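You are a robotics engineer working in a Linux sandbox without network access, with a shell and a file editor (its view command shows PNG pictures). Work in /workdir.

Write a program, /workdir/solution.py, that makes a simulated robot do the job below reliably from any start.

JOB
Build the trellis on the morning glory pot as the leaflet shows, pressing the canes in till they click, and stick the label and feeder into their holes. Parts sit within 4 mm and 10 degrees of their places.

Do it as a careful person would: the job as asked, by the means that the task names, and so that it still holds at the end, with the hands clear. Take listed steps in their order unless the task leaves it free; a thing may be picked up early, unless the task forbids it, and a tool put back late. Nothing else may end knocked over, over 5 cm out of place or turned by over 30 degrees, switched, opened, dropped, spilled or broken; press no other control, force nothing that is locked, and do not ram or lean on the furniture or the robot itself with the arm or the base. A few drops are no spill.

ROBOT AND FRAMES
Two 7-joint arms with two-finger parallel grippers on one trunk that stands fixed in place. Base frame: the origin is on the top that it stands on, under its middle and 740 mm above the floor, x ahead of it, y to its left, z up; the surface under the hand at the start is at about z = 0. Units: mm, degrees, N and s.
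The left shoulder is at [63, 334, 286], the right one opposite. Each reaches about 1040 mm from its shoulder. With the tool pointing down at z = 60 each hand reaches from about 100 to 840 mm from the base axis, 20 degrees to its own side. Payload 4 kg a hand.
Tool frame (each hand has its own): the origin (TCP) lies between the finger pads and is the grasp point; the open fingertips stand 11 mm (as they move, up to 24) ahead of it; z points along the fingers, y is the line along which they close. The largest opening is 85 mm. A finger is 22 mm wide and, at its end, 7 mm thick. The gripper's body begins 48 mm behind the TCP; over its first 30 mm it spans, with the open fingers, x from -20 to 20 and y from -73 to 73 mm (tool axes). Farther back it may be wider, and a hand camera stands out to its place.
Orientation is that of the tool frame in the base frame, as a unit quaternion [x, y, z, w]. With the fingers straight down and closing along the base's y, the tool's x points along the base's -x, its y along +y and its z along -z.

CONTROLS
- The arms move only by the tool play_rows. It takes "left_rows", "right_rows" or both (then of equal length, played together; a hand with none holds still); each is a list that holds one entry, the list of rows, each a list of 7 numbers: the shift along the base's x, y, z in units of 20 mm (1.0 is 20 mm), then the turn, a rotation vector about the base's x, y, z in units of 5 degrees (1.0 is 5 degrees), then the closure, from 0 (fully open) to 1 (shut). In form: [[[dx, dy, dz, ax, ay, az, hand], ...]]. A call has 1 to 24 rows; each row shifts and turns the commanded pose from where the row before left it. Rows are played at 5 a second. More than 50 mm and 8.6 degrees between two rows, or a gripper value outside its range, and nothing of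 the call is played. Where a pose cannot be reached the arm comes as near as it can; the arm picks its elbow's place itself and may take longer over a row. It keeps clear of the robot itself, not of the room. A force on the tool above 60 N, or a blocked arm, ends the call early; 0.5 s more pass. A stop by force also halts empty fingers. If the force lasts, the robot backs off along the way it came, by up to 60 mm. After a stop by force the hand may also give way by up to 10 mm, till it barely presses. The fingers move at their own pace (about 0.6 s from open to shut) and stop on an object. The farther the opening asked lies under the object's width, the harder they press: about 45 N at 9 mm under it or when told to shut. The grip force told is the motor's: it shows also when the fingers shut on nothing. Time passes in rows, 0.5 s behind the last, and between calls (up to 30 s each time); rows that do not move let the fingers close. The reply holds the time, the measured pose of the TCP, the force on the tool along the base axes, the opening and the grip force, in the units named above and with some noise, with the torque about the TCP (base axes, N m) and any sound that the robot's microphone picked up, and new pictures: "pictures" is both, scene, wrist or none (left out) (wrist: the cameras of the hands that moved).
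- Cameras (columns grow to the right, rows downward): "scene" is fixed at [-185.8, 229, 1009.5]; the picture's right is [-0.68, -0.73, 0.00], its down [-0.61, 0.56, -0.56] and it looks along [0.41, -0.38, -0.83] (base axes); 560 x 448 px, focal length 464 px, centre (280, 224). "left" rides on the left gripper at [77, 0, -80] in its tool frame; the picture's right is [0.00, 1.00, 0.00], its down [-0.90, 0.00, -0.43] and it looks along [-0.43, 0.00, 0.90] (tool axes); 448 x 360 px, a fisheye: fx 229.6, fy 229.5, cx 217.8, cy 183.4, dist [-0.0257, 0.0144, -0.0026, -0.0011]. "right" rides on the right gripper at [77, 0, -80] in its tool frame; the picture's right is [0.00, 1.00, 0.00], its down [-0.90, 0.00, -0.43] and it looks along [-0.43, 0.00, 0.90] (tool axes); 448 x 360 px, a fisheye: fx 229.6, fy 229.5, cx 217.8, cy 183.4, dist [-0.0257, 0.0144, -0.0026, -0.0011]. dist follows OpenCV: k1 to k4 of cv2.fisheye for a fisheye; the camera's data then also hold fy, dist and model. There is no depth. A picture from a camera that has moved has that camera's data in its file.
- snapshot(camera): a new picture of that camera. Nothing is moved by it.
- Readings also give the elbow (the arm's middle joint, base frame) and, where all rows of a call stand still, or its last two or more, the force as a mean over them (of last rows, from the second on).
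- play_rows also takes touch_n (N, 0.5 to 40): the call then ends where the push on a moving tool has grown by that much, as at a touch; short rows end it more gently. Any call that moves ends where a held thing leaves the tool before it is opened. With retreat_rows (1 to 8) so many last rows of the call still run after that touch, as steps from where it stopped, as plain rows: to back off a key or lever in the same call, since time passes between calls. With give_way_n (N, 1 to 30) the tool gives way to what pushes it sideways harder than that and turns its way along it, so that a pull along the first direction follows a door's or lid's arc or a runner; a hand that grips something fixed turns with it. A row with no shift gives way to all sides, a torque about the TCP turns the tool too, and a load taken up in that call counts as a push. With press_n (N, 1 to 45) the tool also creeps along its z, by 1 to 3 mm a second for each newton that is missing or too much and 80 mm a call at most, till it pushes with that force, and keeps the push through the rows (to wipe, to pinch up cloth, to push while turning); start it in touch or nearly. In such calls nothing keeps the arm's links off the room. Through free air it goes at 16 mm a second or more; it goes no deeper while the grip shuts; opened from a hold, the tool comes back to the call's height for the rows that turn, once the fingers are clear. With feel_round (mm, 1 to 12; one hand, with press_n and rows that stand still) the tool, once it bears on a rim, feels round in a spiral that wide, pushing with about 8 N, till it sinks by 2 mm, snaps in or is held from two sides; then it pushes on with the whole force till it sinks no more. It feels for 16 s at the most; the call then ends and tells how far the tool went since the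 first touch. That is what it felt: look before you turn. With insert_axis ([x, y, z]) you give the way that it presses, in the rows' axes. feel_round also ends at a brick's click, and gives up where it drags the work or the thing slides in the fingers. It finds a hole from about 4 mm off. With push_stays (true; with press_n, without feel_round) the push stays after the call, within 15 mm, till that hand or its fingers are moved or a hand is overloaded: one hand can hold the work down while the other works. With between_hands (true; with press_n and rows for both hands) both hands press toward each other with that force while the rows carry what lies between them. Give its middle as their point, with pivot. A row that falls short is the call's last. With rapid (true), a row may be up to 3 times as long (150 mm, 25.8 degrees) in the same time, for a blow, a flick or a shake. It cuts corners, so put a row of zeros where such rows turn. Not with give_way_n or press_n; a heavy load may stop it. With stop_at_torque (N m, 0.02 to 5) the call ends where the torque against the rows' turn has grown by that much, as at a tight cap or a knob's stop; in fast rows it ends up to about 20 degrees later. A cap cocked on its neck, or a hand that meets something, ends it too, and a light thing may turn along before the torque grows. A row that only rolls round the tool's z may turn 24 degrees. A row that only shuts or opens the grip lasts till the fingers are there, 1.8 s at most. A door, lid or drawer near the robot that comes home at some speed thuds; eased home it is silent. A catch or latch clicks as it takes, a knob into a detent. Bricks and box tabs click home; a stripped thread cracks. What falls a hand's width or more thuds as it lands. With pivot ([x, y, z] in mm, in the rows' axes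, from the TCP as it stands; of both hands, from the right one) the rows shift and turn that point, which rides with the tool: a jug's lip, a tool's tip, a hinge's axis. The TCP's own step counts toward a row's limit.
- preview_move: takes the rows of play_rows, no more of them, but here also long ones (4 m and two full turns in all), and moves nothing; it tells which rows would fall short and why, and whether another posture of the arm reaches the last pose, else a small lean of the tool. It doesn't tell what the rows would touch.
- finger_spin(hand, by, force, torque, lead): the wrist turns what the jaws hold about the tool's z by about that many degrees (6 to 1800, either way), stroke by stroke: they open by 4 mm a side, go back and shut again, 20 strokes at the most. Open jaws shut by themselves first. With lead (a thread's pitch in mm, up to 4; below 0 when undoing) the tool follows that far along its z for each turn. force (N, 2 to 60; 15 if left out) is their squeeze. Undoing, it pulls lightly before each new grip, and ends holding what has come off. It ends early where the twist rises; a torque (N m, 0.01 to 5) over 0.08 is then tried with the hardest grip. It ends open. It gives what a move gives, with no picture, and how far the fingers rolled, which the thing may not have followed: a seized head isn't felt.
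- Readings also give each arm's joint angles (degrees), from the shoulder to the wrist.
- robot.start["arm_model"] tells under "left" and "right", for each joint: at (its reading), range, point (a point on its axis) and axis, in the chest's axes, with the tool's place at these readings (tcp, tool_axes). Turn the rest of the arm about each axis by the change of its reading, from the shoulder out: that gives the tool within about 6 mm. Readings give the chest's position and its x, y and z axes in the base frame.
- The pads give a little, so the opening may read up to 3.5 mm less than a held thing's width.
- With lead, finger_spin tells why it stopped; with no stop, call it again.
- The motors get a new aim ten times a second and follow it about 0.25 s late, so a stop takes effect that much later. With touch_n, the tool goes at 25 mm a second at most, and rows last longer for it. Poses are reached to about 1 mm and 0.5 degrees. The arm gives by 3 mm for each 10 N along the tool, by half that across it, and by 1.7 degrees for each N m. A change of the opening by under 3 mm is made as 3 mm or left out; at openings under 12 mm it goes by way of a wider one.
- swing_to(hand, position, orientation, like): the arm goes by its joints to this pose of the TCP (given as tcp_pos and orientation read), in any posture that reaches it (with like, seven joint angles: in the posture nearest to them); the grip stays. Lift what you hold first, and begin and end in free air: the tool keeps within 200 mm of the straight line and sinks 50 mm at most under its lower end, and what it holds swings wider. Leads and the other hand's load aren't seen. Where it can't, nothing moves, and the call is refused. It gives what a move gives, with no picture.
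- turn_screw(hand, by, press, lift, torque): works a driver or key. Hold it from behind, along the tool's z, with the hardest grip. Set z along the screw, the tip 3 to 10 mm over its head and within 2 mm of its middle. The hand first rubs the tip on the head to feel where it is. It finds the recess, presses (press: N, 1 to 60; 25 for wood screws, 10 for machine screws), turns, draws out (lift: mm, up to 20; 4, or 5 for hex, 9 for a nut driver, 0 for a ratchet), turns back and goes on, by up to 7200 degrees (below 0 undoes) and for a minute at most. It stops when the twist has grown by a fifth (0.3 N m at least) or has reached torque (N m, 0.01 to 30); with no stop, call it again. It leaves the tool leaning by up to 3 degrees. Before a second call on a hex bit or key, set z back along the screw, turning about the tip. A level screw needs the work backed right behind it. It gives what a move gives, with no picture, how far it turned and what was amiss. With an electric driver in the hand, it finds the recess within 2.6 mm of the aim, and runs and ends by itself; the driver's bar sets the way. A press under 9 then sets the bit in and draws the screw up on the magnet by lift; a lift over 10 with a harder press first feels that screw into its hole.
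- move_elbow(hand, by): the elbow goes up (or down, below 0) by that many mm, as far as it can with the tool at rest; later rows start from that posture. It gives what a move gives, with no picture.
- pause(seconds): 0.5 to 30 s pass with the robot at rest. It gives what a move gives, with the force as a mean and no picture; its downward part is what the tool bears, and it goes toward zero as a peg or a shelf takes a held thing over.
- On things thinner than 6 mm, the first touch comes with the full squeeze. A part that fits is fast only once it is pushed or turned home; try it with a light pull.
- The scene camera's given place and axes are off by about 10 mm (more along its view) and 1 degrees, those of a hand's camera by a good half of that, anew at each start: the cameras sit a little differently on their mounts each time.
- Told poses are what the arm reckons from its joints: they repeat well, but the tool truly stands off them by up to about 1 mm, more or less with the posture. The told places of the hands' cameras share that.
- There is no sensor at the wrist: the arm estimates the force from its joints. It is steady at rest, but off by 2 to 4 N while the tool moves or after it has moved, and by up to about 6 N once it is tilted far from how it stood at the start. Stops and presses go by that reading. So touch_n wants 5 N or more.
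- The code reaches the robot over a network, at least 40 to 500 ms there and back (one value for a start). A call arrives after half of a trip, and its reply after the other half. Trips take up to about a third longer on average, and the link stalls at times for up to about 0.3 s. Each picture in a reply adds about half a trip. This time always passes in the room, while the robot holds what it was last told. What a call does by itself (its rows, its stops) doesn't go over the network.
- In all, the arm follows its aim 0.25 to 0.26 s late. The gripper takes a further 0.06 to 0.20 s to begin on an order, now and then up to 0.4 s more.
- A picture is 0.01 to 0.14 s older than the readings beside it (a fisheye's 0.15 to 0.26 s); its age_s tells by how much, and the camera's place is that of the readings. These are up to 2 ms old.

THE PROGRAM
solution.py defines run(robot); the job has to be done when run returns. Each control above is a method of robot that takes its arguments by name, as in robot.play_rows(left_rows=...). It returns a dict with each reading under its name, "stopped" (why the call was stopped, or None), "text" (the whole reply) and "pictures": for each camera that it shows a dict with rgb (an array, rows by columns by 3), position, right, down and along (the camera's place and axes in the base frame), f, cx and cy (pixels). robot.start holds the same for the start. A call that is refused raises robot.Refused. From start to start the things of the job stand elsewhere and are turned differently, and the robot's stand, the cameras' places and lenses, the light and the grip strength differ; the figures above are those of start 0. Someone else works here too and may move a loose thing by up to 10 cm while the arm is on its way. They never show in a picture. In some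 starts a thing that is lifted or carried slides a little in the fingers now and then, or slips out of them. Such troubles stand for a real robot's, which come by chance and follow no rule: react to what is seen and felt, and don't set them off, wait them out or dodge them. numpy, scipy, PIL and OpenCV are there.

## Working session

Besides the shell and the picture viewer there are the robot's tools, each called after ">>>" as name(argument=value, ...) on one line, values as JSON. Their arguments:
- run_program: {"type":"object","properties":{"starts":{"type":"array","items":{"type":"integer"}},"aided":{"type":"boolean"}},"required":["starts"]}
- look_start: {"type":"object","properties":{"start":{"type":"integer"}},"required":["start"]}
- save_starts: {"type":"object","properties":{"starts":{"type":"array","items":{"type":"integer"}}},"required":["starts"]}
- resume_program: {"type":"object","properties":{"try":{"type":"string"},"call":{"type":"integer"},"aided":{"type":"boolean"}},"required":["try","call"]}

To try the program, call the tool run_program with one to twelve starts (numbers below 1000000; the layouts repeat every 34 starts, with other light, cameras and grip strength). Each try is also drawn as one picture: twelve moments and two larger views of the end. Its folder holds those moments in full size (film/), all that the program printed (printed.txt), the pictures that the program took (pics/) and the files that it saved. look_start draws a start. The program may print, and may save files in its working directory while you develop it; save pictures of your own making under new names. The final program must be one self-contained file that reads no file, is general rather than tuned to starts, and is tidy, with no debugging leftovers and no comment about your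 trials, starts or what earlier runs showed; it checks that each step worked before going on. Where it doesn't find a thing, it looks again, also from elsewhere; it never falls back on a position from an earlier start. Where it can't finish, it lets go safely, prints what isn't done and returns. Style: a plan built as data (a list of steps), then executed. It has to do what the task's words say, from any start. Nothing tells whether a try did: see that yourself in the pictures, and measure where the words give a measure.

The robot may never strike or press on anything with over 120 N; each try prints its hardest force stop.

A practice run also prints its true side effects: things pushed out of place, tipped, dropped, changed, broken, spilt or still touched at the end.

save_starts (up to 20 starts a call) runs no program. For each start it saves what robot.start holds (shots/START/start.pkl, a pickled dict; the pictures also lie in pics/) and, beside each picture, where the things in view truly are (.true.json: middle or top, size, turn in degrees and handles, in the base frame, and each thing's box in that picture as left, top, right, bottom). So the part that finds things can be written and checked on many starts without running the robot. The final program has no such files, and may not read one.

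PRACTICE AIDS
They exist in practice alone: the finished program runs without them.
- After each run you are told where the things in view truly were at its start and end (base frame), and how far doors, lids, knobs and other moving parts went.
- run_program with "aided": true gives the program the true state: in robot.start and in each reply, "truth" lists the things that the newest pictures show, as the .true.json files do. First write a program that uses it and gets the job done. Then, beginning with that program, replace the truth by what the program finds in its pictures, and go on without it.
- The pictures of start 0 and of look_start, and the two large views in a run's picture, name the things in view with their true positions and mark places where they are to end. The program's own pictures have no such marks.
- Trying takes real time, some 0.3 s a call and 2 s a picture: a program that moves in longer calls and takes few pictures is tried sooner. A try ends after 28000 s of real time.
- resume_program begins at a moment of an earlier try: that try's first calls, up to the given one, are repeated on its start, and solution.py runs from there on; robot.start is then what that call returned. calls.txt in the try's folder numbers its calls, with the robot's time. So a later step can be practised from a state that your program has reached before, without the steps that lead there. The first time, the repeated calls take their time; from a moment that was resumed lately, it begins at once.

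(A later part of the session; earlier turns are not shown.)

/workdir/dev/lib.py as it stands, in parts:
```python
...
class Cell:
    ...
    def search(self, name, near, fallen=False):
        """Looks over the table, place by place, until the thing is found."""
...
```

```bash
cd /workdir; sed -n '/=== step 1 /,/=== step 2/p' runs/038_start50/printed.txt | grep "fit\|touch_n\|label" | cut -c1-180 | head -60
```

```text
=== step 1 at call 38: stick the label into its slot
  fit2 sight label sup 1 v25 moved [0.22 4.56 0.08 0.03 0.01 0.03] at [561.59 144.57  50.52] err [ 1.59 -0.43 -0.48] yaw -0.1/-89.0 tilt 0.2/0
  fit3 sight label sup .83 v44 moved [-0.46  5.23 -0.51  0.13  0.06  1.05] at [560.95 145.15  49.92] err [ 0.95  0.15 -1.08] yaw 1.0/-89.0 tilt 0.2/0
   #50 t129.0 play_ l {'touch_n': 8.0} p[560.9, 138.5, 138.5] F[2.3, 0.6, 1.4] w22.8/0.1 
  fit4 refine label sup .79/.43 v65 moved [-2.34  0.45  0.38  0.32  1.78  0.28] at [560.   145.33  50.29] err [-0.    0.33 -0.71] yaw 1.2/-89.0 tilt 2.0/0
  fit5 refine label sup .79/.43 v65 moved [-2.34  0.45  0.38  0.32  1.78  0.28] at [560.   145.33  50.29] err [-0.    0.33 -0.71] yaw 1.2/-89.0 tilt 2.0/0
   #55 t134.3 play_ l {'touch_n': 8.0} p[561.4, 138.5, 89.5] F[1.0, 0.2, 1.0] w22.8/0.0 
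   #65 t156.5 play_ l {'touch_n': 8.0} p[364.5, 167.5, 201.8] F[1.2, 1.4, 2.6] w3.1/48.0 
  fit6 present pot sup .95/.87/.82 v602 moved [-1.36 -0.93  0.07 -0.   -0.    0.31] at [405.07 139.4  106.07] err [ 0.07 -0.6   0.07] yaw -0.2/-90.0 tilt 0.0/0
  fit7 measure pot sup .95/.87/.82 v601 moved [ 0.03 -0.03  0.07 -0.   -0.   -0.03] at [405.1  139.38 106.07] err [ 0.1  -0.62  0.07] yaw -0.2/-90.0 tilt 0.0/0
  fit7 measure label sup .98/.87/.67 v142 moved [ 0.73 -0.52  1.   -0.21 -0.55 -0.61] at [364.3  161.36 163.5 ] err [ 0.3  -0.64  0.5 ] yaw 179.1/89.0 tilt 0.5/0
   #85 t195.1 play_ l {'touch_n': 8.0} p[363.4, 166.1, 183.5] F[0.4, 1.7, 3.3] w3.1/47.6 ['stopped in row 6 (left hand): the force on the tool changed by as much as was asked; the 
   #92 t202.9 play_ l {'touch_n': 8.0} p[365.6, 166.1, 183.8] F[1.2, 1.0, 2.6] w3.1/47.4 ['stopped in row 6 (left hand): the force on the tool changed by as much as was asked; the 
   #99 t210.4 play_ l {'touch_n': 8.0} p[361.7, 167.5, 183.5] F[0.7, 0.8, 1.6] w3.1/47.4 ['stopped in row 6 (left hand): the force on the tool changed by as much as was asked; the 
   #106 t217.7 play_ l {'touch_n': 8.0} p[362.4, 163.9, 183.5] F[1.0, 1.1, 2.3] w3.1/48.0 ['stopped in row 6 (left hand): the force on the tool changed by as much as was asked; the
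   #113 t225.2 play_ l {'touch_n': 8.0} p[364.5, 167.3, 183.6] F[0.4, 1.4, 1.4] w3.1/47.6 ['stopped in row 6 (left hand): the force on the tool changed by as much as was asked; the
   #120 t232.5 play_ l {'touch_n': 8.0} p[361.4, 165.8, 183.4] F[0.1, 2.1, 2.2] w3.1/47.6 ['stopped in row 6 (left hand): the force on the tool changed by as much as was asked; the
   #127 t239.9 play_ l {'touch_n': 8.0} p[364.1, 164.8, 183.5] F[0.7, 0.7, 2.3] w3.1/47.5 ['stopped in row 6 (left hand): the force on the tool changed by as much as was asked; the
stick the label into its slot: the label doesn't go in
   #131 t245.2 play_ l {'touch_n': 8.0} p[364.3, 165.1, 234.5] F[0.1, 1.9, -1.1] w3.1/48.3 
   #141 t267.4 play_ l {'touch_n': 8.0} p[363.2, 165.6, 201.0] F[1.6, 2.2, 1.9] w3.1/47.9 
  fit8 present pot sup .97/.90/.88 v624 moved [-0.06  0.01  0.03 -0.   -0.   -0.06] at [405.   139.41 106.03] err [ 0.   -0.59  0.03] yaw -0.2/-90.0 tilt 0.0/0
  fit9 measure pot sup .97/.90/.88 v623 moved [ 0.04  0.    0.01 -0.   -0.    0.  ] at [405.05 139.41 106.01] err [ 0.05 -0.59  0.01] yaw -0.2/-90.0 tilt 0.0/0
  fit9 measure label sup 1/.93/.73 v150 moved [-0.05  0.07  0.13 -0.01  0.17 -0.32] at [363.22 159.21 162.79] err [ 0.22 -0.79  0.79] yaw 179.7/90.0 tilt 0.3/0
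   #159 t303.0 play_ l {'touch_n': 8.0} p[363.1, 166.1, 173.4] F[0.7, 1.3, 1.7] w3.1/47.3 
   #160 t305.0 play_ l {'touch_n': 8.0} p[363.2, 165.7, 153.4] F[0.6, 0.8, 2.3] w3.1/47.2 ['stopped in row 5 (left hand): the force on the tool changed by as much as was asked; the
  fit10 seated label sup 1 v45 moved [-0.06  0.4   1.64 -1.24  0.7   0.9 ] at [362.61 158.23 116.63] err [-1.39 -0.77  1.63] yaw -179.4/90.0 tilt 1.4/1
```

```bash
cd /workdir; cat > dev/pecks.py <<'E'
import re,glob,sys,numpy as np
np.set_printoptions(precision=1,suppress=True,linewidth=200)
for d in sorted(glob.glob('/workdir/runs/03[458]_*')+glob.glob('/workdir/runs/039_*')+glob.glob('/workdir/runs/04*')):
    txt=open(d+'/printed.txt').read()
    for k in map(int,sys.argv[1:]):
        m=re.search(rf'=== step {k} at.*?(?==== step|\Z)',txt,re.S)
        if not m: continue
        t=m.group(0)
        if 'measure' not in t: continue
        t=t[t.index(' measure '):]
        P=[(np.array(eval(x)),'stopped' in rest) for x,rest in re.findall(r"touch_n': 8.0} p(\[.*?\]) (.*)",t)]
        if len(P)<2: continue
        end=P[-1][0]; good=P[-2][0]
        miss=[p-good for p,s in P[:-2] if s and p[2]-end[2]<36]
        if miss or k==1: print(d[-11:],k,'in at',round(good[2]-end[2],1),'drift',(end-good)[:2],'misses',' '.join(str(x) for x in miss))
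E
python3 dev/pecks.py 1 2 3 4 5 6; grep -m1 -h "force on the tool changed" runs/038_start50/calls.txt runs/038_start50/*.txt | cut -c1-400 | head -2; sed -n '/=== step 1 /,/=== step 2/p' runs/038_start50/printed.txt | sed -n '/measure label/,$p' | head -22 | cut -c1-120
```

```text
/034_start1 4 in at 48.0 drift [-0.1  0.6] misses [  0.2   0.4 -18.8] [  1.8  -0.2 -18.5] [  0.9   2.4 -18.7] [ -1.4   2.  -18.5] [ -1.9   0.  -18.4] [ -1.9  -1.5 -18.6] [  0.8  -1.3 -18.7]
034_start10 4 in at 28.7 drift [ 0.9 -2.1] misses [ 2.3  0.4 -0.1] [4.5 0.1 0. ] [3.2 1.8 0. ] [ 1.   2.1 -0.1]
/035_start0 1 in at 19.4 drift [0.2 0.3] misses 
/035_start0 4 in at 15.8 drift [-0.4 -0.4] misses [-0.8  0.6 13.1]
035_start11 1 in at 19.6 drift [-0.1  0.2] misses 
035_start12 1 in at 19.6 drift [0.8 0. ] misses [ 1.6 -1.  10.6] [ 3.2 -0.7 10.5]
035_start12 5 in at 17.4 drift [-0.1 -0.4] misses [-0.8 -0.2 10.8]
035_start15 1 in at 19.3 drift [ 0.8 -1. ] misses 
035_start15 4 in at 17.2 drift [-0.3  0.3] misses [-1.6  0.3 11.7]
/035_start2 1 in at 18.7 drift [ 0.9 -0.4] misses [ 1.2 -1.9 11.7] [ 2.5 -1.9 11.5]
/035_start3 1 in at 18.7 drift [0.3 0.1] misses 
/035_start3 3 in at 20.1 drift [ 0.1 -0.2] misses [0.6 1.7 8.8] [2.9 1.6 8.9] [-0.2  2.3  8.8]
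/035_start4 1 in at 17.9 drift [-0.4  0.2] misses 
/035_start7 1 in at 18.5 drift [0.3 1. ] misses 
/035_start8 1 in at 17.6 drift [1.  0.1] misses 
038_start47 1 in at 19.3 drift [ 0.  -0.2] misses 
038_start48 1 in at 19.4 drift [-0.1 -0.3] misses [ 1.2  0.6 10.7] [ 2.9  0.7 10.9] [-0.6  2.4 10.5]
038_start50 1 in at 20.0 drift [ 0.1 -0.4] misses [ 0.3  0.  10.1] [ 2.5  0.  10.4] [-1.4  1.4 10.1] [-0.7 -2.2 10.1] [ 1.4  1.2 10.2] [-1.7 -0.3 10. ] [ 1.  -1.3 10.1]
038_start51 1 in at 18.8 drift [ 0.1 -0.8] misses 
038_start51 4 in at 18.0 drift [0. 0.] misses [ 0.7  1.5 10.6] [ 2.6  1.3 10.5] [ 1.1  3.1 10.9]
038_start52 1 in at 20.0 drift [0.4 0. ] misses [ 1.1 -1.8 10. ] [ 2.1 -1.8  9.9]
038_start53 1 in at 19.0 drift [ 0.3 -0.4] misses 
038_start54 1 in at 18.2 drift [ 0.3 -0.6] misses 
038_start55 1 in at 19.3 drift [ 0.2 -0.6] misses 
038_start56 1 in at 19.5 drift [0. 0.] misses [ 1.6  0.7 10.6] [ 2.9  0.5 10.5] [ 0.6  2.  10. ]
   #85 t195.1 play_ l {'touch_n': 8.0} p[363.4, 166.1, 183.5] F[0.4, 1.7, 3.3] w3.1/47.6 ['stopped in row 6 (left hand): the force on the tool changed by as much as was asked; the commanded pose now li']
  fit7 measure label sup .98/.87/.67 v142 moved [ 0.73 -0.52  1.   -0.21 -0.55 -0.61] at [364.3  161.36 163.5 ] err [ 0.
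   #80 t189.7 play_ l  p[362.9, 165.8, 195.2] F[1.5, 2.1, 2.3] w3.1/47.7 
   #81 t190.5 play_ l  p[363.2, 166.0, 192.2] F[1.6, 1.3, 1.8] w3.1/47.3 
   #82 t191.3 play_ l  p[363.0, 166.0, 190.1] F[1.5, 1.9, 2.3] w3.1/47.8 
   #83 t192.1 play_ l  p[363.1, 165.7, 188.0] F[1.1, 1.9, 2.1] w3.1/47.6 
   #85 t195.1 play_ l {'touch_n': 8.0} p[363.4, 166.1, 183.5] F[0.4, 1.7, 3.3] w3.1/47.6 ['stopped in row 6 (left hand):
   #86 t196.0 play_ l  p[363.1, 165.7, 189.7] F[0.9, 1.7, 0.5] w3.1/47.6 
   #87 t197.0 play_ l  p[364.1, 166.0, 195.2] F[0.6, 1.4, 0.8] w3.1/47.9 
   #88 t197.8 play_ l  p[364.9, 165.2, 192.9] F[-0.3, 1.4, 2.2] w3.1/48.0 
   #89 t199.0 play_ l  p[364.3, 166.0, 190.0] F[0.9, 1.5, 2.5] w3.1/47.7 
   #90 t199.8 play_ l  p[364.9, 166.0, 187.6] F[1.1, 1.3, 2.2] w3.1/47.2 
   #92 t202.9 play_ l {'touch_n': 8.0} p[365.6, 166.1, 183.8] F[1.2, 1.0, 2.6] w3.1/47.4 ['stopped in row 6 (left hand):
   #93 t203.8 play_ l  p[365.3, 166.4, 188.8] F[0.6, 0.2, -0.4] w3.1/47.7 
   #94 t204.8 play_ l  p[361.5, 167.0, 195.3] F[1.3, 0.3, -0.4] w3.1/47.1 
   #95 t205.7 play_ l  p[362.6, 167.6, 192.3] F[0.2, 0.6, 1.0] w3.1/47.7 
   #96 t206.5 play_ l  p[362.2, 167.4, 190.3] F[0.5, 0.3, 1.7] w3.1/47.8 
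   #97 t207.3 play_ l  p[361.9, 166.6, 187.2] F[0.6, 1.3, 1.7] w3.1/47.7 
   #99 t210.4 play_ l {'touch_n': 8.0} p[361.7, 167.5, 183.5] F[0.7, 0.8, 1.6] w3.1/47.4 ['stopped in row 6 (left hand):
   #100 t211.2 play_ l  p[362.0, 167.6, 189.1] F[0.1, 1.3, -0.2] w3.1/47.7 
   #101 t212.2 play_ l  p[362.8, 164.0, 195.5] F[-0.1, 2.0, 0.0] w3.1/47.5 
   #102 t213.1 play_ l  p[362.4, 165.1, 192.1] F[0.6, 0.8, 0.9] w3.1/47.4 
   #103 t213.9 play_ l  p[362.1, 164.6, 190.7] F[0.7, 0.6, 1.4] w3.1/47.9 
```

```bash
cd /workdir; ls runs/038_start54; grep -h "^ *\(193\|196\|290\)\b" runs/038_start54/calls.txt | cut -c1-300; grep -rh "as much as was asked" runs/00[6-9]*/printed.txt runs/01*/printed.txt | grep -o "as much as was asked.*" | cut -c1-260 | sort | uniq -c | sort -rn | head -5; sed -n '/=== step 8 /,/=== step 9/p' runs/038_start55/printed.txt | grep -v "snap\b" | cut -c1-230 | head -40; sed -n '/=== step 9 /,/=== step 10/p' runs/038_start52/printed.txt | grep -v "snap\b" | cut -c1-200 | head -24
```

```text
calls.txt
film
film.png
log.pkl
pics
printed.txt
solution.py
state0.pkl
state1.pkl
state10.pkl
state11.pkl
state2.pkl
state3.pkl
state4.pkl
state5.pkl
state6.pkl
state7.pkl
state8.pkl
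state9.pkl
trouble196.pkl
trouble217.pkl
trouble236.pkl
trouble255.pkl
trouble274.pkl
193 384.9 s play_rows
196 388.8 s play_rows
290 544.9 s play_rows
      7 as much as was asked; the commanded pose now l']
      5 as much as was asked; the commanded pose now lies on the row's line, as far along as the tool got"]
      3 as much as was asked; the commanded pose now li']
=== step 8 at call 400: push the yellow hoop down to the collars
  pairs [(10, [15, 15]), (18, [0, 15]), (46, [45, 45]), (49, [30, 45])]
   #404 t791.4 play_ l  p[393.0, 188.9, 446.4] F[0.7, 0.7, 0.4] w40.0/0.0 
   #406 t797.5 play_ r  p[389.6, -330.4, 539.9] F[-3.2, 0.0, 1.6] w40.4/0.1 
   #409 t802.6 play_ l {'touch_n': 8.0} p[405.3, 176.9, 386.1] F[3.7, -0.5, 1.7] w40.0/0.1 
   #410 t804.2 play_ r {'touch_n': 8.0} p[406.4, 4.4, 386.1] F[-2.3, -0.3, 1.0] w40.4/0.1 
  bear [128.9 129. ] [0. 0.]
  bear [123. 124.] [-2.  0.]
  bear [118.7 119.4] [2. 2.]
  bear [114.7 119.9] [ 3. 11.]
  bear [111.9 120.4] [ 6. 24.]
  bear [112.1 120. ] [ 4. 31.]
   #418 t813.4 play_ l  p[404.7, 177.4, 367.4] F[-1.3, -0.3, 2.9] w40.0/0.2 ['stopped in row 1 (right hand): the held thing left the tool; the commanded pose is now the measured one']
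push the yellow hoop down to the collars: stopped in row 1 (right hand): the held thing left the tool; the commanded pose is now the measured one
--- trouble418
   #420 t815.3 play_ l  p[404.9, 177.5, 371.7] F[1.8, -0.2, 1.3] w40.0/0.1 
   #421 t817.7 play_ l {'touch_n': 8.0} p[404.5, 177.2, 412.0] F[-0.4, 0.8, 1.9] w40.0/0.0 
   #423 t819.7 play_ r  p[405.7, 5.3, 382.4] F[-1.9, 0.4, -0.3] w38.4/0.0 
   #424 t821.5 play_ r {'touch_n': 8.0} p[405.8, 5.3, 411.9] F[-1.0, 0.8, -0.5] w38.4/0.1 
  pairs [(5, [15, 15]), (20, [0, 15]), (44, [45, 45]), (45, [30, 45])]
   #427 t827.5 play_ l  p[404.4, 177.5, 411.9] F[-0.3, 0.7, 2.0] w40.0/0.1 
   #429 t830.1 play_ r  p[390.0, -330.7, 539.7] F[-3.0, 1.1, 0.8] w38.4/0.1 
   #432 t835.7 play_ l {'touch_n': 8.0} p[405.1, 176.5, 386.0] F[1.9, -0.7, 1.6] w40.0/0.0 
   #433 t837.3 play_ r {'touch_n': 8.0} p[406.4, 4.1, 386.9] F[-1.4, 0.0, -0.5] w38.4/0.1 
  bear [128.7 129.6] [0. 0.]
  bear [123.9 123.5] [-1.  2.]
  bear [118.5 120.7] [0. 5.]
  bear [113.4 120.3] [ 1. 14.]
  bear [113.1 120.1] [ 7. 25.]
  bear [110.8 117.8] [-1.  1.]
  bear [107.3 108.8] [-1.  0.]
  bear [103.6 104.9] [4. 3.]
  bear [101.1 100.1] [9. 6.]
  bear [96.  94.8] [9. 7.]
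  bear [89.3 89.5] [9. 6.]
  bear [84.2 84.3] [10.  7.]
  bear [78.6 78.9] [8. 7.]
  bear [73.  73.3] [8. 6.]
  bear [68.1 68. ] [10.  7.]
  bear [62.5 62.4] [7. 7.]
=== step 9 at call 452: thread the red hoop on the tips
  fit90 sight red sup .98 v110 moved [-1.49  2.88  0.3  -0.09  0.2  -0.27] at [ 602.74 -222.75    6.21] err [-1.26  0.25  0.21] yaw 38.3/-52.0 tilt 0.1/0
   #459 t871.5 play_ r  p[556.7, -252.1, 169.7] F[1.2, 2.7, -0.4] w26.0/0.0 
   #461 t879.4 play_ r {'touch_n': 8.0} p[521.8, -271.8, 76.1] F[-1.4, 1.0, -1.7] w26.0/0.0 
  fit91 refine red sup .97/.94 v216 moved [-0.31 -0.34 -0.11  0.2   0.11 -0.04] at [ 602.74 -223.22    6.1 ] err [-1.26 -0.22  0.1 ] yaw 38.3/-52.0 tilt 0.2/0
  fit92 refine red sup .97/.94 v216 moved [-0.31 -0.34 -0.11  0.2   0.11 -0.04] at [ 602.74 -223.22    6.1 ] err [-1.26 -0.22  0.1 ] yaw 38.3/-52.0 tilt 0.2/0
   #464 t881.8 play_ r  p[523.0, -272.2, 61.3] F[-0.4, 1.9, 1.7] w26.0/0.1 
   #465 t882.7 play_ r  p[522.9, -272.0, 61.2] F[-0.3, 2.0, 1.7] w26.0/0.0 
   #466 t884.7 play_ r {'touch_n': 8.0} p[523.1, -272.3, 26.1] F[-0.9, 2.5, 0.0] w26.0/0.1 
   #467 t886.0 play_ r  p[522.9, -272.2, 26.2] F[-1.4, 1.3, -0.2] w0.0/37.7 
thread the red hoop on the tips: the red is not between the fingers
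--- trouble467
   #470 t889.5 play_ r  p[522.9, -272.2, 26.2] F[-1.2, 1.5, -0.1] w26.0/0.1 
   #471 t890.4 play_ r  p[522.3, -272.1, 30.1] F[-2.3, 0.9, 0.3] w26.0/0.1 
   #472 t895.8 play_ r {'touch_n': 8.0} p[522.7, -271.7, 145.7] F[-0.7, 1.3, -0.6] w26.0/0.1 
   #476 t904.2 play_ r  p[562.7, -263.1, 194.9] F[-1.6, 3.0, -1.3] w26.0/0.1 
   #478 t911.8 play_ r {'touch_n': 8.0} p[475.5, -339.7, 76.4] F[-1.7, 1.4, -0.2] w26.0/0.1 
  fit93 refine red sup .99/.90 v203 moved [-0.02 -0.45 -0.26  0.11 -0.21  0.02] at [ 556.21 -291.29    6.05] err [-0.79  0.71  0.05] yaw 38.3/-52.0 tilt 0.3/0
  fit94 refine red sup .99/.90 v203 moved [-0.02 -0.45 -0.26  0.11 -0.21  0.02] at [ 556.21 -291.29    6.05] err [-0.79  0.71  0.05] yaw 38.3/-52.0 tilt 0.3/0
   #481 t914.3 play_ r  p[475.9, -340.0, 60.7] F[0.1, 2.0, -1.5] w26.0/0.1 
   #482 t915.1 play_ r  p[476.0, -340.0, 60.9] F[0.1, 2.1, -1.4] w26.0/0.0 
   #483 t917.4 play_ r {'touch_n': 8.0} p[476.4, -339.9, 25.7] F[-1.2, 2.0, 0.4] w26.0/0.1 
   #484 t918.6 play_ r  p[476.4, -339.8, 25.6] F[-1.3, 2.0, 0.2] w7.1/46.5 
   #485 t920.5 play_ r  p[475.5, -340.1, 66.5] F[-0.9, 1.8, -2.0] w7.1/46.4 
```

```bash
cd /workdir; cat dev/drops.py; echo ----; diff dev/drops.py dev/drops2.py; echo ---; cat dev/m12.py; grep -h "^SIGHT\|^stick\|DROP\|RESULT" runs/036_*/printed.txt runs/037_start1[06789]/printed.txt | grep -i "feeder\|RESULT" | cut -c1-150 | uniq -c | head -40
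```

```text
def run(robot):
    global ROB
    ROB=robot=Logged(robot); b=Builder(robot); c=b.cell; rng=np.random.default_rng(int(abs(robot.start['left_tcp_pos'][0])*10)); robot.quiet=True
    robot.busy=lambda:list(TRUE.values()); carry_out(b,PLAN[0]); dump(b,1); out=[]
    for k in (1,2,3,3,7,9):
        name,seat=PLAN[k].arguments
        try:
            h=b.fetch(name,seat); mode=rng.choice(['low','low','lift','way','way'])
            if mode=='low': h.line(raised(h.aim,-rng.uniform(55,95)))
            if mode=='way':
                to=c.things['pot'][:2,3]-h.aim[:2,3]; to=unit(to)*min(rng.uniform(30,120),max(np.linalg.norm(to)-260,0)); h.feel_to(shift(*to,rng.uniform(0,80))@h.aim,15)
            held=h.pose@inverse(h.grasp)
            with suppress(Trouble): h.open_to(h.span+4)
            h.rest(1.5); h.load=None; h.open_to(85); c.things.pop(name,None); h.line(raised(h.aim,60))
            at=middle(kind_of(name),held)*[1,1,0]; n0=robot.n
            V=c.look_round(h,at,2,45,(330,390,450),(65,75,55))
            print('DROP',name,mode,'from',middle(kind_of(name),held).round(),[(a['centre'],a['yaw'],a['tilt']) for a in robot.truth if a['name']==TRUE[kind_of(name)]])
            out.append((name,mode,held,[n for n,*_ in robot.log if n>n0],dict(c.things)))
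        except Trouble as e:
            print('TROUBLE',name,e)
            with suppress(Trouble): b.recover()
    pickle.dump(out,open('drops.pkl','wb')); robot.save()
----
0a1,22
> _fetch=Builder.fetch; DROPPED=set()
> def fetch(b,name,seat):
>     h=_fetch(b,name,seat); c=b.cell; k=kind_of(name)
>     if name in DROPPED: return h
>     DROPPED.add(name); rng=b.rng; held=h.pose@inverse(h.grasp); m=middle(k,held)
>     for _ in range(300):
>         d=direction(rng.uniform(0,360),0)*rng.uniform(*{'label':(15,90),'feeder':(15,90),'cane':(50,160)}.get(k,(40,200))); yaw=rng.uniform(-40,40)
>         mv=frame(m+d+20*Z)@turn(Z,yaw)@frame(-m); to=mv@h.aim; p=m+d
>         if np.linalg.norm((p-c.things['pot'][:3,3])[:2])<(200 if k in('label','feeder') else 170) or not 180<p[0]<c.walls[0]-130: continue
>         if k in HOOPS and _<200 and not any(60<np.linalg.norm((p-c.things[o][:3,3])[:2])<150 for o in('holder','red') if o!=name): continue
>         if c.space(h).rank([(0,[h.aim,to])],h.joints,8) and Arm.slack(h.arm.follow(h.joints[None],to[None],8)[0])[0]>3: break
>     else: print('NO DROP PLACE'); return h
>     h.line(raised(h.aim,20)); h.feel_to(to,15); h.feel_to(raised(h.aim,-rng.uniform(0,60)),15)
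>     with suppress(Trouble): h.open_to(h.span+5)
>     h.rest(1.5); h.open_to(0); h.rest(); b.dropped=name; h.check_grip(); return h
> Builder.fetch=fetch
> _sight=Builder.sight
> def sight(b,name):
>     v=_sight(b,name); k=kind_of(name); p=b.cell.things[name]
>     if name in DROPPED: print('SIGHT',name,versus(ROB.truth,Guess(k,p,())))
>     return v
> Builder.sight=sight
3,22c25,33
<     ROB=robot=Logged(robot); b=Builder(robot); c=b.cell; rng=np.random.default_rng(int(abs(robot.start['left_tcp_pos'][0])*10)); robot.quiet=True
<     robot.busy=lambda:list(TRUE.values()); carry_out(b,PLAN[0]); dump(b,1); out=[]
<     for k in (1,2,3,3,7,9):
<         name,seat=PLAN[k].arguments
<         try:
<             h=b.fetch(name,seat); mode=rng.choice(['low','low','lift','way','way'])
<             if mode=='low': h.line(raised(h.aim,-rng.uniform(55,95)))
<             if mode=='way':
<                 to=c.things['pot'][:2,3]-h.aim[:2,3]; to=unit(to)*min(rng.uniform(30,120),max(np.linalg.norm(to)-260,0)); h.feel_to(shift(*to,rng.uniform(0,80))@h.aim,15)
<             held=h.pose@inverse(h.grasp)
<             with suppress(Trouble): h.open_to(h.span+4)
<             h.rest(1.5); h.load=None; h.open_to(85); c.things.pop(name,None); h.line(raised(h.aim,60))
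<             at=middle(kind_of(name),held)*[1,1,0]; n0=robot.n
<             V=c.look_round(h,at,2,45,(330,390,450),(65,75,55))
<             print('DROP',name,mode,'from',middle(kind_of(name),held).round(),[(a['centre'],a['yaw'],a['tilt']) for a in robot.truth if a['name']==TRUE[kind_of(name)]])
<             out.append((name,mode,held,[n for n,*_ in robot.log if n>n0],dict(c.things)))
<         except Trouble as e:
<             print('TROUBLE',name,e)
<             with suppress(Trouble): b.recover()
<     pickle.dump(out,open('drops.pkl','wb')); robot.save()
---
>     ROB=robot=Logged(robot); b=Builder(robot); b.rng=np.random.default_rng(int(abs(robot.start['left_tcp_pos'][0])*10)); res=[]
>     robot.busy=lambda:list(TRUE.values())
>     def only_fetch(b,name,seat): b.put_back(b.fetch(name,seat))
>     try:
>         for k in (0,1,2,3,7,9):
>             step=PLAN[k] if k<7 else replace(PLAN[k],action=only_fetch); dump(b,k); ok=carry_out(b,step); res.append(int(ok))
>             if not ok: carry_out(b,PLAN[-1])
>     except Exception: print(traceback.format_exc())
>     robot.save(); print('\n'*1500+'RESULT',res)
---
from m10 import *
rng=np.random.default_rng(int(sys.argv[1]))
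for run in sys.argv[2:]:
    rob,b,k=load(run,'state1'); c=b.cell; th=dict(c.things)
    for name,k,span in(('label',1,50),('feeder',2,22)):
        seat=PLAN[k].arguments[1]; out=''; c.things=dict(th)
        if k==2: del c.things['label']
        sp=c.space(c.hands[0]); sp.blocks=c.blocks(c.hands[0],[name,'yellow','red']); sp.floor=-99
        while len(out)<6:
            p=frame(th[name][:3,3]*[1,1,0]+direction(rng.uniform(0,360),0)*rng.uniform(30,130))@turn(Z,rng.uniform(0,360))@lying(name,{1:1.5,2:11}[k])
            B=body_balls(name,p)
            if (sp.gaps(B[:,:3])-B[:,3]).min()<0: continue
            c.things[name]=p
            G=HANDLING[name].grasps[span]
            if not any(c.work_space(h,span+20,name).rank([(0,picking(p,g)) for _,g in G],h.joints) for h in c.hands): out+='-'
            elif any(b.best_grasp(h,name,seat,span)[1] is not None for h in c.hands): out+='D'
            elif any(b.best_grasp(h,name,inverse(c.things['pot'])@th[name],span)[1] is not None for h in c.hands): out+='B'
            else: out+='.'
        print(run[-7:],name,out,end=' | ')
    print()
      1 DROP feeder low from [593.   7.  92.] [([589.0, 5.0, 62.0], -79.0, 4)]
      1 DROP feeder low from [ 459. -175.  126.] [([460.0, -175.0, 62.0], -57.0, 2)]
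      1 DROP feeder lift from [ 442. -457.  184.] [([445.0, -459.0, 62.0], -65.0, 5)]
      1 DROP feeder low from [551. -64. 104.] [([552.0, -65.0, 62.0], -116.0, 3)]
      1 DROP feeder low from [ 509. -153.  117.] [([510.0, -152.0, 62.0], -106.0, 4)]
      1 DROP feeder way from [ 588. -353.  238.] [([590.0, -346.0, 62.0], -65.0, 5)]
      1 stick the feeder into its hole: the feeder is not between the fingers
      1 SIGHT feeder at [ 542.23 -183.29   18.35] err [5.23 4.71 7.35] yaw 2.5/104.0 tilt 106.0/90
      1 stick the feeder into its hole: no hand can both pick and fit the feeder
      1 SIGHT feeder at [ 542.16 -183.61   17.6 ] err [5.16 4.39 6.6 ] yaw 2.6/104.0 tilt 106.2/90
      1 stick the feeder into its hole: no hand can both pick and fit the feeder
      1 SIGHT feeder at [ 542.33 -183.68   17.46] err [5.33 4.32 6.46] yaw 2.6/104.0 tilt 106.2/90
      1 stick the feeder into its hole: no hand can both pick and fit the feeder
      1 RESULT [1, 0, 0, 1, 1, 1]
      1 stick the feeder into its hole: the feeder is not between the fingers
      1 SIGHT feeder at [ 349.18 -108.57   11.17] err [-0.82 -0.57  0.17] yaw -97.8/172.0 tilt 88.5/90
      1 stick the feeder into its hole: no hand can both pick and fit the feeder
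      1 SIGHT feeder at [ 349.12 -108.73   11.49] err [-0.88 -0.73  0.49] yaw -97.9/172.0 tilt 88.3/90
      1 stick the feeder into its hole: no hand can both pick and fit the feeder
      1 SIGHT feeder at [ 349.39 -108.93   11.7 ] err [-0.61 -0.93  0.7 ] yaw -98.0/172.0 tilt 88.0/90
      1 stick the feeder into its hole: no hand can both pick and fit the feeder
      1 RESULT [1, 0, 0, 1, 1, 1]
      1 stick the feeder into its hole: the feeder is not between the fingers
      1 SIGHT feeder at [ 607.51 -433.7    11.8 ] err [-0.49 -1.7   0.8 ] yaw 117.4/46.0 tilt 90.0/90
      1 stick the feeder into its hole: no hand can both pick and fit the feeder
      1 SIGHT feeder at [ 607.99 -433.75   11.21] err [-0.01 -1.75  0.21] yaw -43.2/46.0 tilt 90.0/90
      1 stick the feeder into its hole: no hand can both pick and fit the feeder
      1 SIGHT feeder at [ 601.18 -435.17   19.24] err [-6.82 -3.17  8.24] yaw 131.3/46.0 tilt 74.7/90
      1 stick the feeder into its hole: the feeder is not where it was seen
      1 RESULT [1, 0, 0, 1, 1, 1]
      1 stick the feeder into its hole: the feeder is not between the fingers
      1 SIGHT feeder at [ 588.37 -158.75   16.11] err [-0.63  3.25  2.11] yaw 77.5/168.0 tilt 84.7/93
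      1 stick the feeder into its hole: no hand can both pick and fit the feeder
      1 SIGHT feeder at [ 588.55 -159.98   15.51] err [-0.45  2.02  1.51] yaw 77.5/168.0 tilt 84.9/93
      1 stick the feeder into its hole: no hand can both pick and fit the feeder
      1 SIGHT feeder at [ 588.76 -159.39   14.92] err [-0.24  2.61  0.92] yaw 77.5/168.0 tilt 85.3/93
      1 stick the feeder into its hole: no hand can both pick and fit the feeder
      1 RESULT [1, 0, 0, 1, 1, 1]
      1 stick the feeder into its hole: the feeder is not between the fingers
      1 SIGHT feeder at [ 511.74 -101.93    4.43] err [ 2.74 -2.93 -6.57] yaw 56.0/148.0 tilt 83.2/90
```

```bash
cd /workdir; grep -h "^DROP" runs/036_*/printed.txt | grep "label\|cane" | cut -c1-200; grep -h "^SIGHT label" runs/037_*/printed.txt | cut -c1-150 | uniq -w 18; grep -B7 -A3 "left the tool" runs/038_start47/printed.txt | cut -c1-140; cat dev/m10.py
```

```text
DROP label lift from [573.  65. 170.] [([573.0, 68.0, 51.0], -70.0, 7)]
DROP cane 1 low from [301. 378.  79.] [([259.0, 377.0, 17.0], 180.0, 90), ([303.0, 375.0, 17.0], 180.0, 90), ([345.0, 377.0, 17.0], 0.0, 90), ([389.0, 377.0, 17.0], 0.0, 90)]
DROP cane 1 way from [345. 377. 196.] [([258.0, 377.0, 17.0], 180.0, 90), ([302.0, 375.0, 17.0], 180.0, 90), ([345.0, 373.0, 17.0], 0.0, 90), ([389.0, 376.0, 17.0], 0.0, 90)]
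DROP cane 1 low from [371. 412.  46.] [([245.0, 380.0, 17.0], -166.0, 90), ([286.0, 390.0, 17.0], 14.0, 90), ([328.0, 400.0, 17.0], 14.0, 90), ([372.0, 410.0, 17.0], 14.0, 90)]
DROP cane 1 low from [328. 400.  66.] [([244.0, 380.0, 17.0], -166.0, 90), ([285.0, 390.0, 17.0], 14.0, 90), ([330.0, 399.0, 18.0], -166.0, 90), ([372.0, 410.0, 17.0], 14.0, 90)]
DROP cane 1 low from [223.  52.  63.] [([139.0, 73.0, 17.0], 167.0, 90), ([181.0, 63.0, 17.0], -13.0, 90), ([223.0, 51.0, 17.0], -13.0, 90), ([266.0, 44.0, 17.0], -13.0, 90)]
DROP cane 1 way from [218.   9. 194.] [([139.0, 73.0, 17.0], 167.0, 90), ([240.0, 1.0, 18.0], 167.0, 90), ([224.0, 51.0, 17.0], 167.0, 90), ([266.0, 43.0, 17.0], -13.0, 90)]
DROP label way from [578.  -9. 243.] [([577.0, -8.0, 51.0], -117.0, 5)]
DROP cane 1 way from [250. 355. 197.] [([248.0, 353.0, 21.0], 171.0, 90), ([284.0, 358.0, 17.0], -10.0, 90), ([327.0, 350.0, 17.0], -10.0, 90), ([371.0, 343.0, 17.0], -10.0, 90)]
DROP cane 1 way from [327. 351. 152.] [([248.0, 353.0, 21.0], 171.0, 90), ([283.0, 358.0, 17.0], -10.0, 90), ([327.0, 349.0, 17.0], -10.0, 90), ([370.0, 343.0, 17.0], -10.0, 90)]
DROP label way from [527. -93. 232.] [([527.0, -92.0, 51.0], -107.0, 0)]
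DROP cane 1 way from [319. 334. 156.] [([232.0, 323.0, 17.0], -173.0, 90), ([274.0, 328.0, 17.0], 7.0, 90), ([318.0, 332.0, 17.0], 7.0, 90), ([361.0, 339.0, 17.0], 7.0, 90)]
DROP cane 1 way from [274. 328. 154.] [([231.0, 323.0, 17.0], -173.0, 90), ([276.0, 326.0, 18.0], -173.0, 90), ([318.0, 332.0, 17.0], 7.0, 90), ([361.0, 339.0, 17.0], 7.0, 90)]
DROP label lift from [ 571. -292.  170.] [([569.0, -292.0, 51.0], -74.0, 5)]
DROP cane 1 way from [253.  47. 207.] [([154.0, 84.0, 17.0], 167.0, 90), ([195.0, 75.0, 17.0], -13.0, 90), ([252.0, 44.0, 17.0], -13.0, 90), ([281.0, 55.0, 17.0], -13.0, 90)]
DROP cane 1 way from [237.  32. 205.] [([153.0, 85.0, 17.0], 167.0, 90), ([221.0, 27.0, 17.0], -5.0, 90), ([261.0, 42.0, 17.0], -13.0, 90), ([280.0, 55.0, 17.0], -13.0, 90)]
SIGHT label at [ 337.14 -106.6     1.64] err [-0.86 -0.6  -0.36] yaw 74.7/-109.0 tilt 90.4/90
SIGHT label at [ 493.09 -412.4     0.38] err [ 0.09 -0.4  -1.62] yaw -131.4/12.0 tilt 90.6/90
SIGHT label at [619.2  111.77  -3.54] err [-0.8  -1.23 -5.54] yaw -37.7/4.0 tilt 92.4/90
SIGHT label at [621.35 115.07  -2.55] err [ 1.35  2.07 -4.55] yaw -34.8/4.0 tilt 92.1/90
SIGHT label at [651.57  70.6   18.61] err [ 1.57  0.6  -1.39] yaw 3.1/-87.0 tilt 114.8/115
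  fit44 refine yellow sup 1/.98 v285 moved [-0.2   0.05  0.46  0.23  0.06  0.04] at [ 186.63 -586.12    6.12] err [0.63 0.88 0.12] yaw 44.8/
  fit45 refine yellow sup 1/.98 v285 moved [-0.2   0.05  0.46  0.23  0.06  0.04] at [ 186.63 -586.12    6.12] err [0.63 0.88 0.12] yaw 44.8/
   #395 t775.4 play_ r  p[244.3, -659.8, 60.5] F[0.8, -0.8, 0.9] w25.5/0.1 
   #396 t776.2 play_ r  p[244.3, -659.9, 60.8] F[0.7, -0.5, 1.1] w25.5/0.1 
   #397 t778.4 play_ r {'touch_n': 8.0} p[244.2, -660.1, 25.2] F[0.4, -1.2, 1.2] w25.5/0.1 
   #398 t779.6 play_ r  p[244.1, -660.0, 25.1] F[0.2, -1.2, 1.0] w7.0/47.4 
   #399 t781.4 play_ r  p[244.8, -660.4, 65.8] F[0.6, -1.2, -0.5] w7.0/47.6 
   #400 t782.8 play_ r  p[244.6, -660.3, 146.6] F[0.1, -0.6, 0.9] w0.0/38.0 ['stopped in row 4 (right hand): the held thing left the tool; t
thread the yellow hoop on the canes: stopped in row 4 (right hand): the held thing left the tool; the commanded pose is now the measured one
--- trouble400
   #403 t786.2 play_ r  p[244.7, -660.4, 146.6] F[-0.1, -1.4, -0.4] w25.9/0.0 
   #407 snap right
from mock import *
import glob,re
def load(run,f):
    s=int(run.split('start')[1]); d=pickle.load(open(f'/workdir/runs/{run}/{f}.pkl','rb')); st=pickle.load(open(f'/workdir/shots/{s%34}/start.pkl','rb'))
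    rob=Mock(st); b=Builder(rob); vars(b).update(d['job']); vars(b.cell).update(d['cell']); b.cell.hands[0].readings.update(d['readings']); rob.r.update(d['readings'])
    for h,e in zip(b.cell.hands,d['hands']):
        h.camera.mount,h.camera.gain,h.camera.calibrated=e['mount'],e['gain'],e['cal']; vars(h).update({k:e[k] for k in('parked','load','grasp','closure','aim','span','source','planned','free_height')})
        h.arm=Arm(d['readings']['arm_model'][h.name],frame(d['readings']['chest position'],np.array(d['readings']['chest axes']).T)); rob.H[h.name].arm=h.arm; rob.pose[h.name]=h.pose
    return rob,b,d['k']
def troubles(run): return sorted((f.split('/')[-1][:-4] for f in glob.glob(f'/workdir/runs/{run}/trouble*.pkl')),key=lambda f:int(f[7:]))
def flat(kind,p):
    m=middle(kind,p); return shift(*m[:2])@turn(Z,heading(-p[:2,2]))@lying(kind,{'label':1.5,'feeder':11}[kind])
if __name__=='__main__':
  for s in (10,13,16,17,18):
    run=f'037_start{s}'; done=set()
    for f in troubles(run):
        rob,b,k=load(run,f); c=b.cell
        if k not in(1,2) or k in done: continue
        name,seat=PLAN[k].arguments
        if name not in c.things or any(h.load for h in c.hands): continue
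        done.add(k); p=flat(name,c.things[name]); span=50 if k==1 else 22; G=HANDLING[name].grasps[span]
        print(run,name,middle(name,p),'head toward',round(heading(p[:2,2])),'pot',c.things['pot'][:2,3])
        for h in c.hands:
            pk={w for _,w,_ in c.work_space(h,span+20,name).rank([(0,picking(p,g)) for _,g in G],h.joints)}
            sp=c.work_space(h,span+12,name,True); ft=[i for i,(_,g) in enumerate(G) if (k==1 or i in pk) and sp.rank(fitting_options(name,c.things['pot']@seat,g),h.joints,2)]
            ang=lambda I:[round(angle_between(G[i][1][:3,2],-Z)) for i in sorted(I)]
            print('  ',h.name,'picks',ang(pk),'fits',ang(ft))
```

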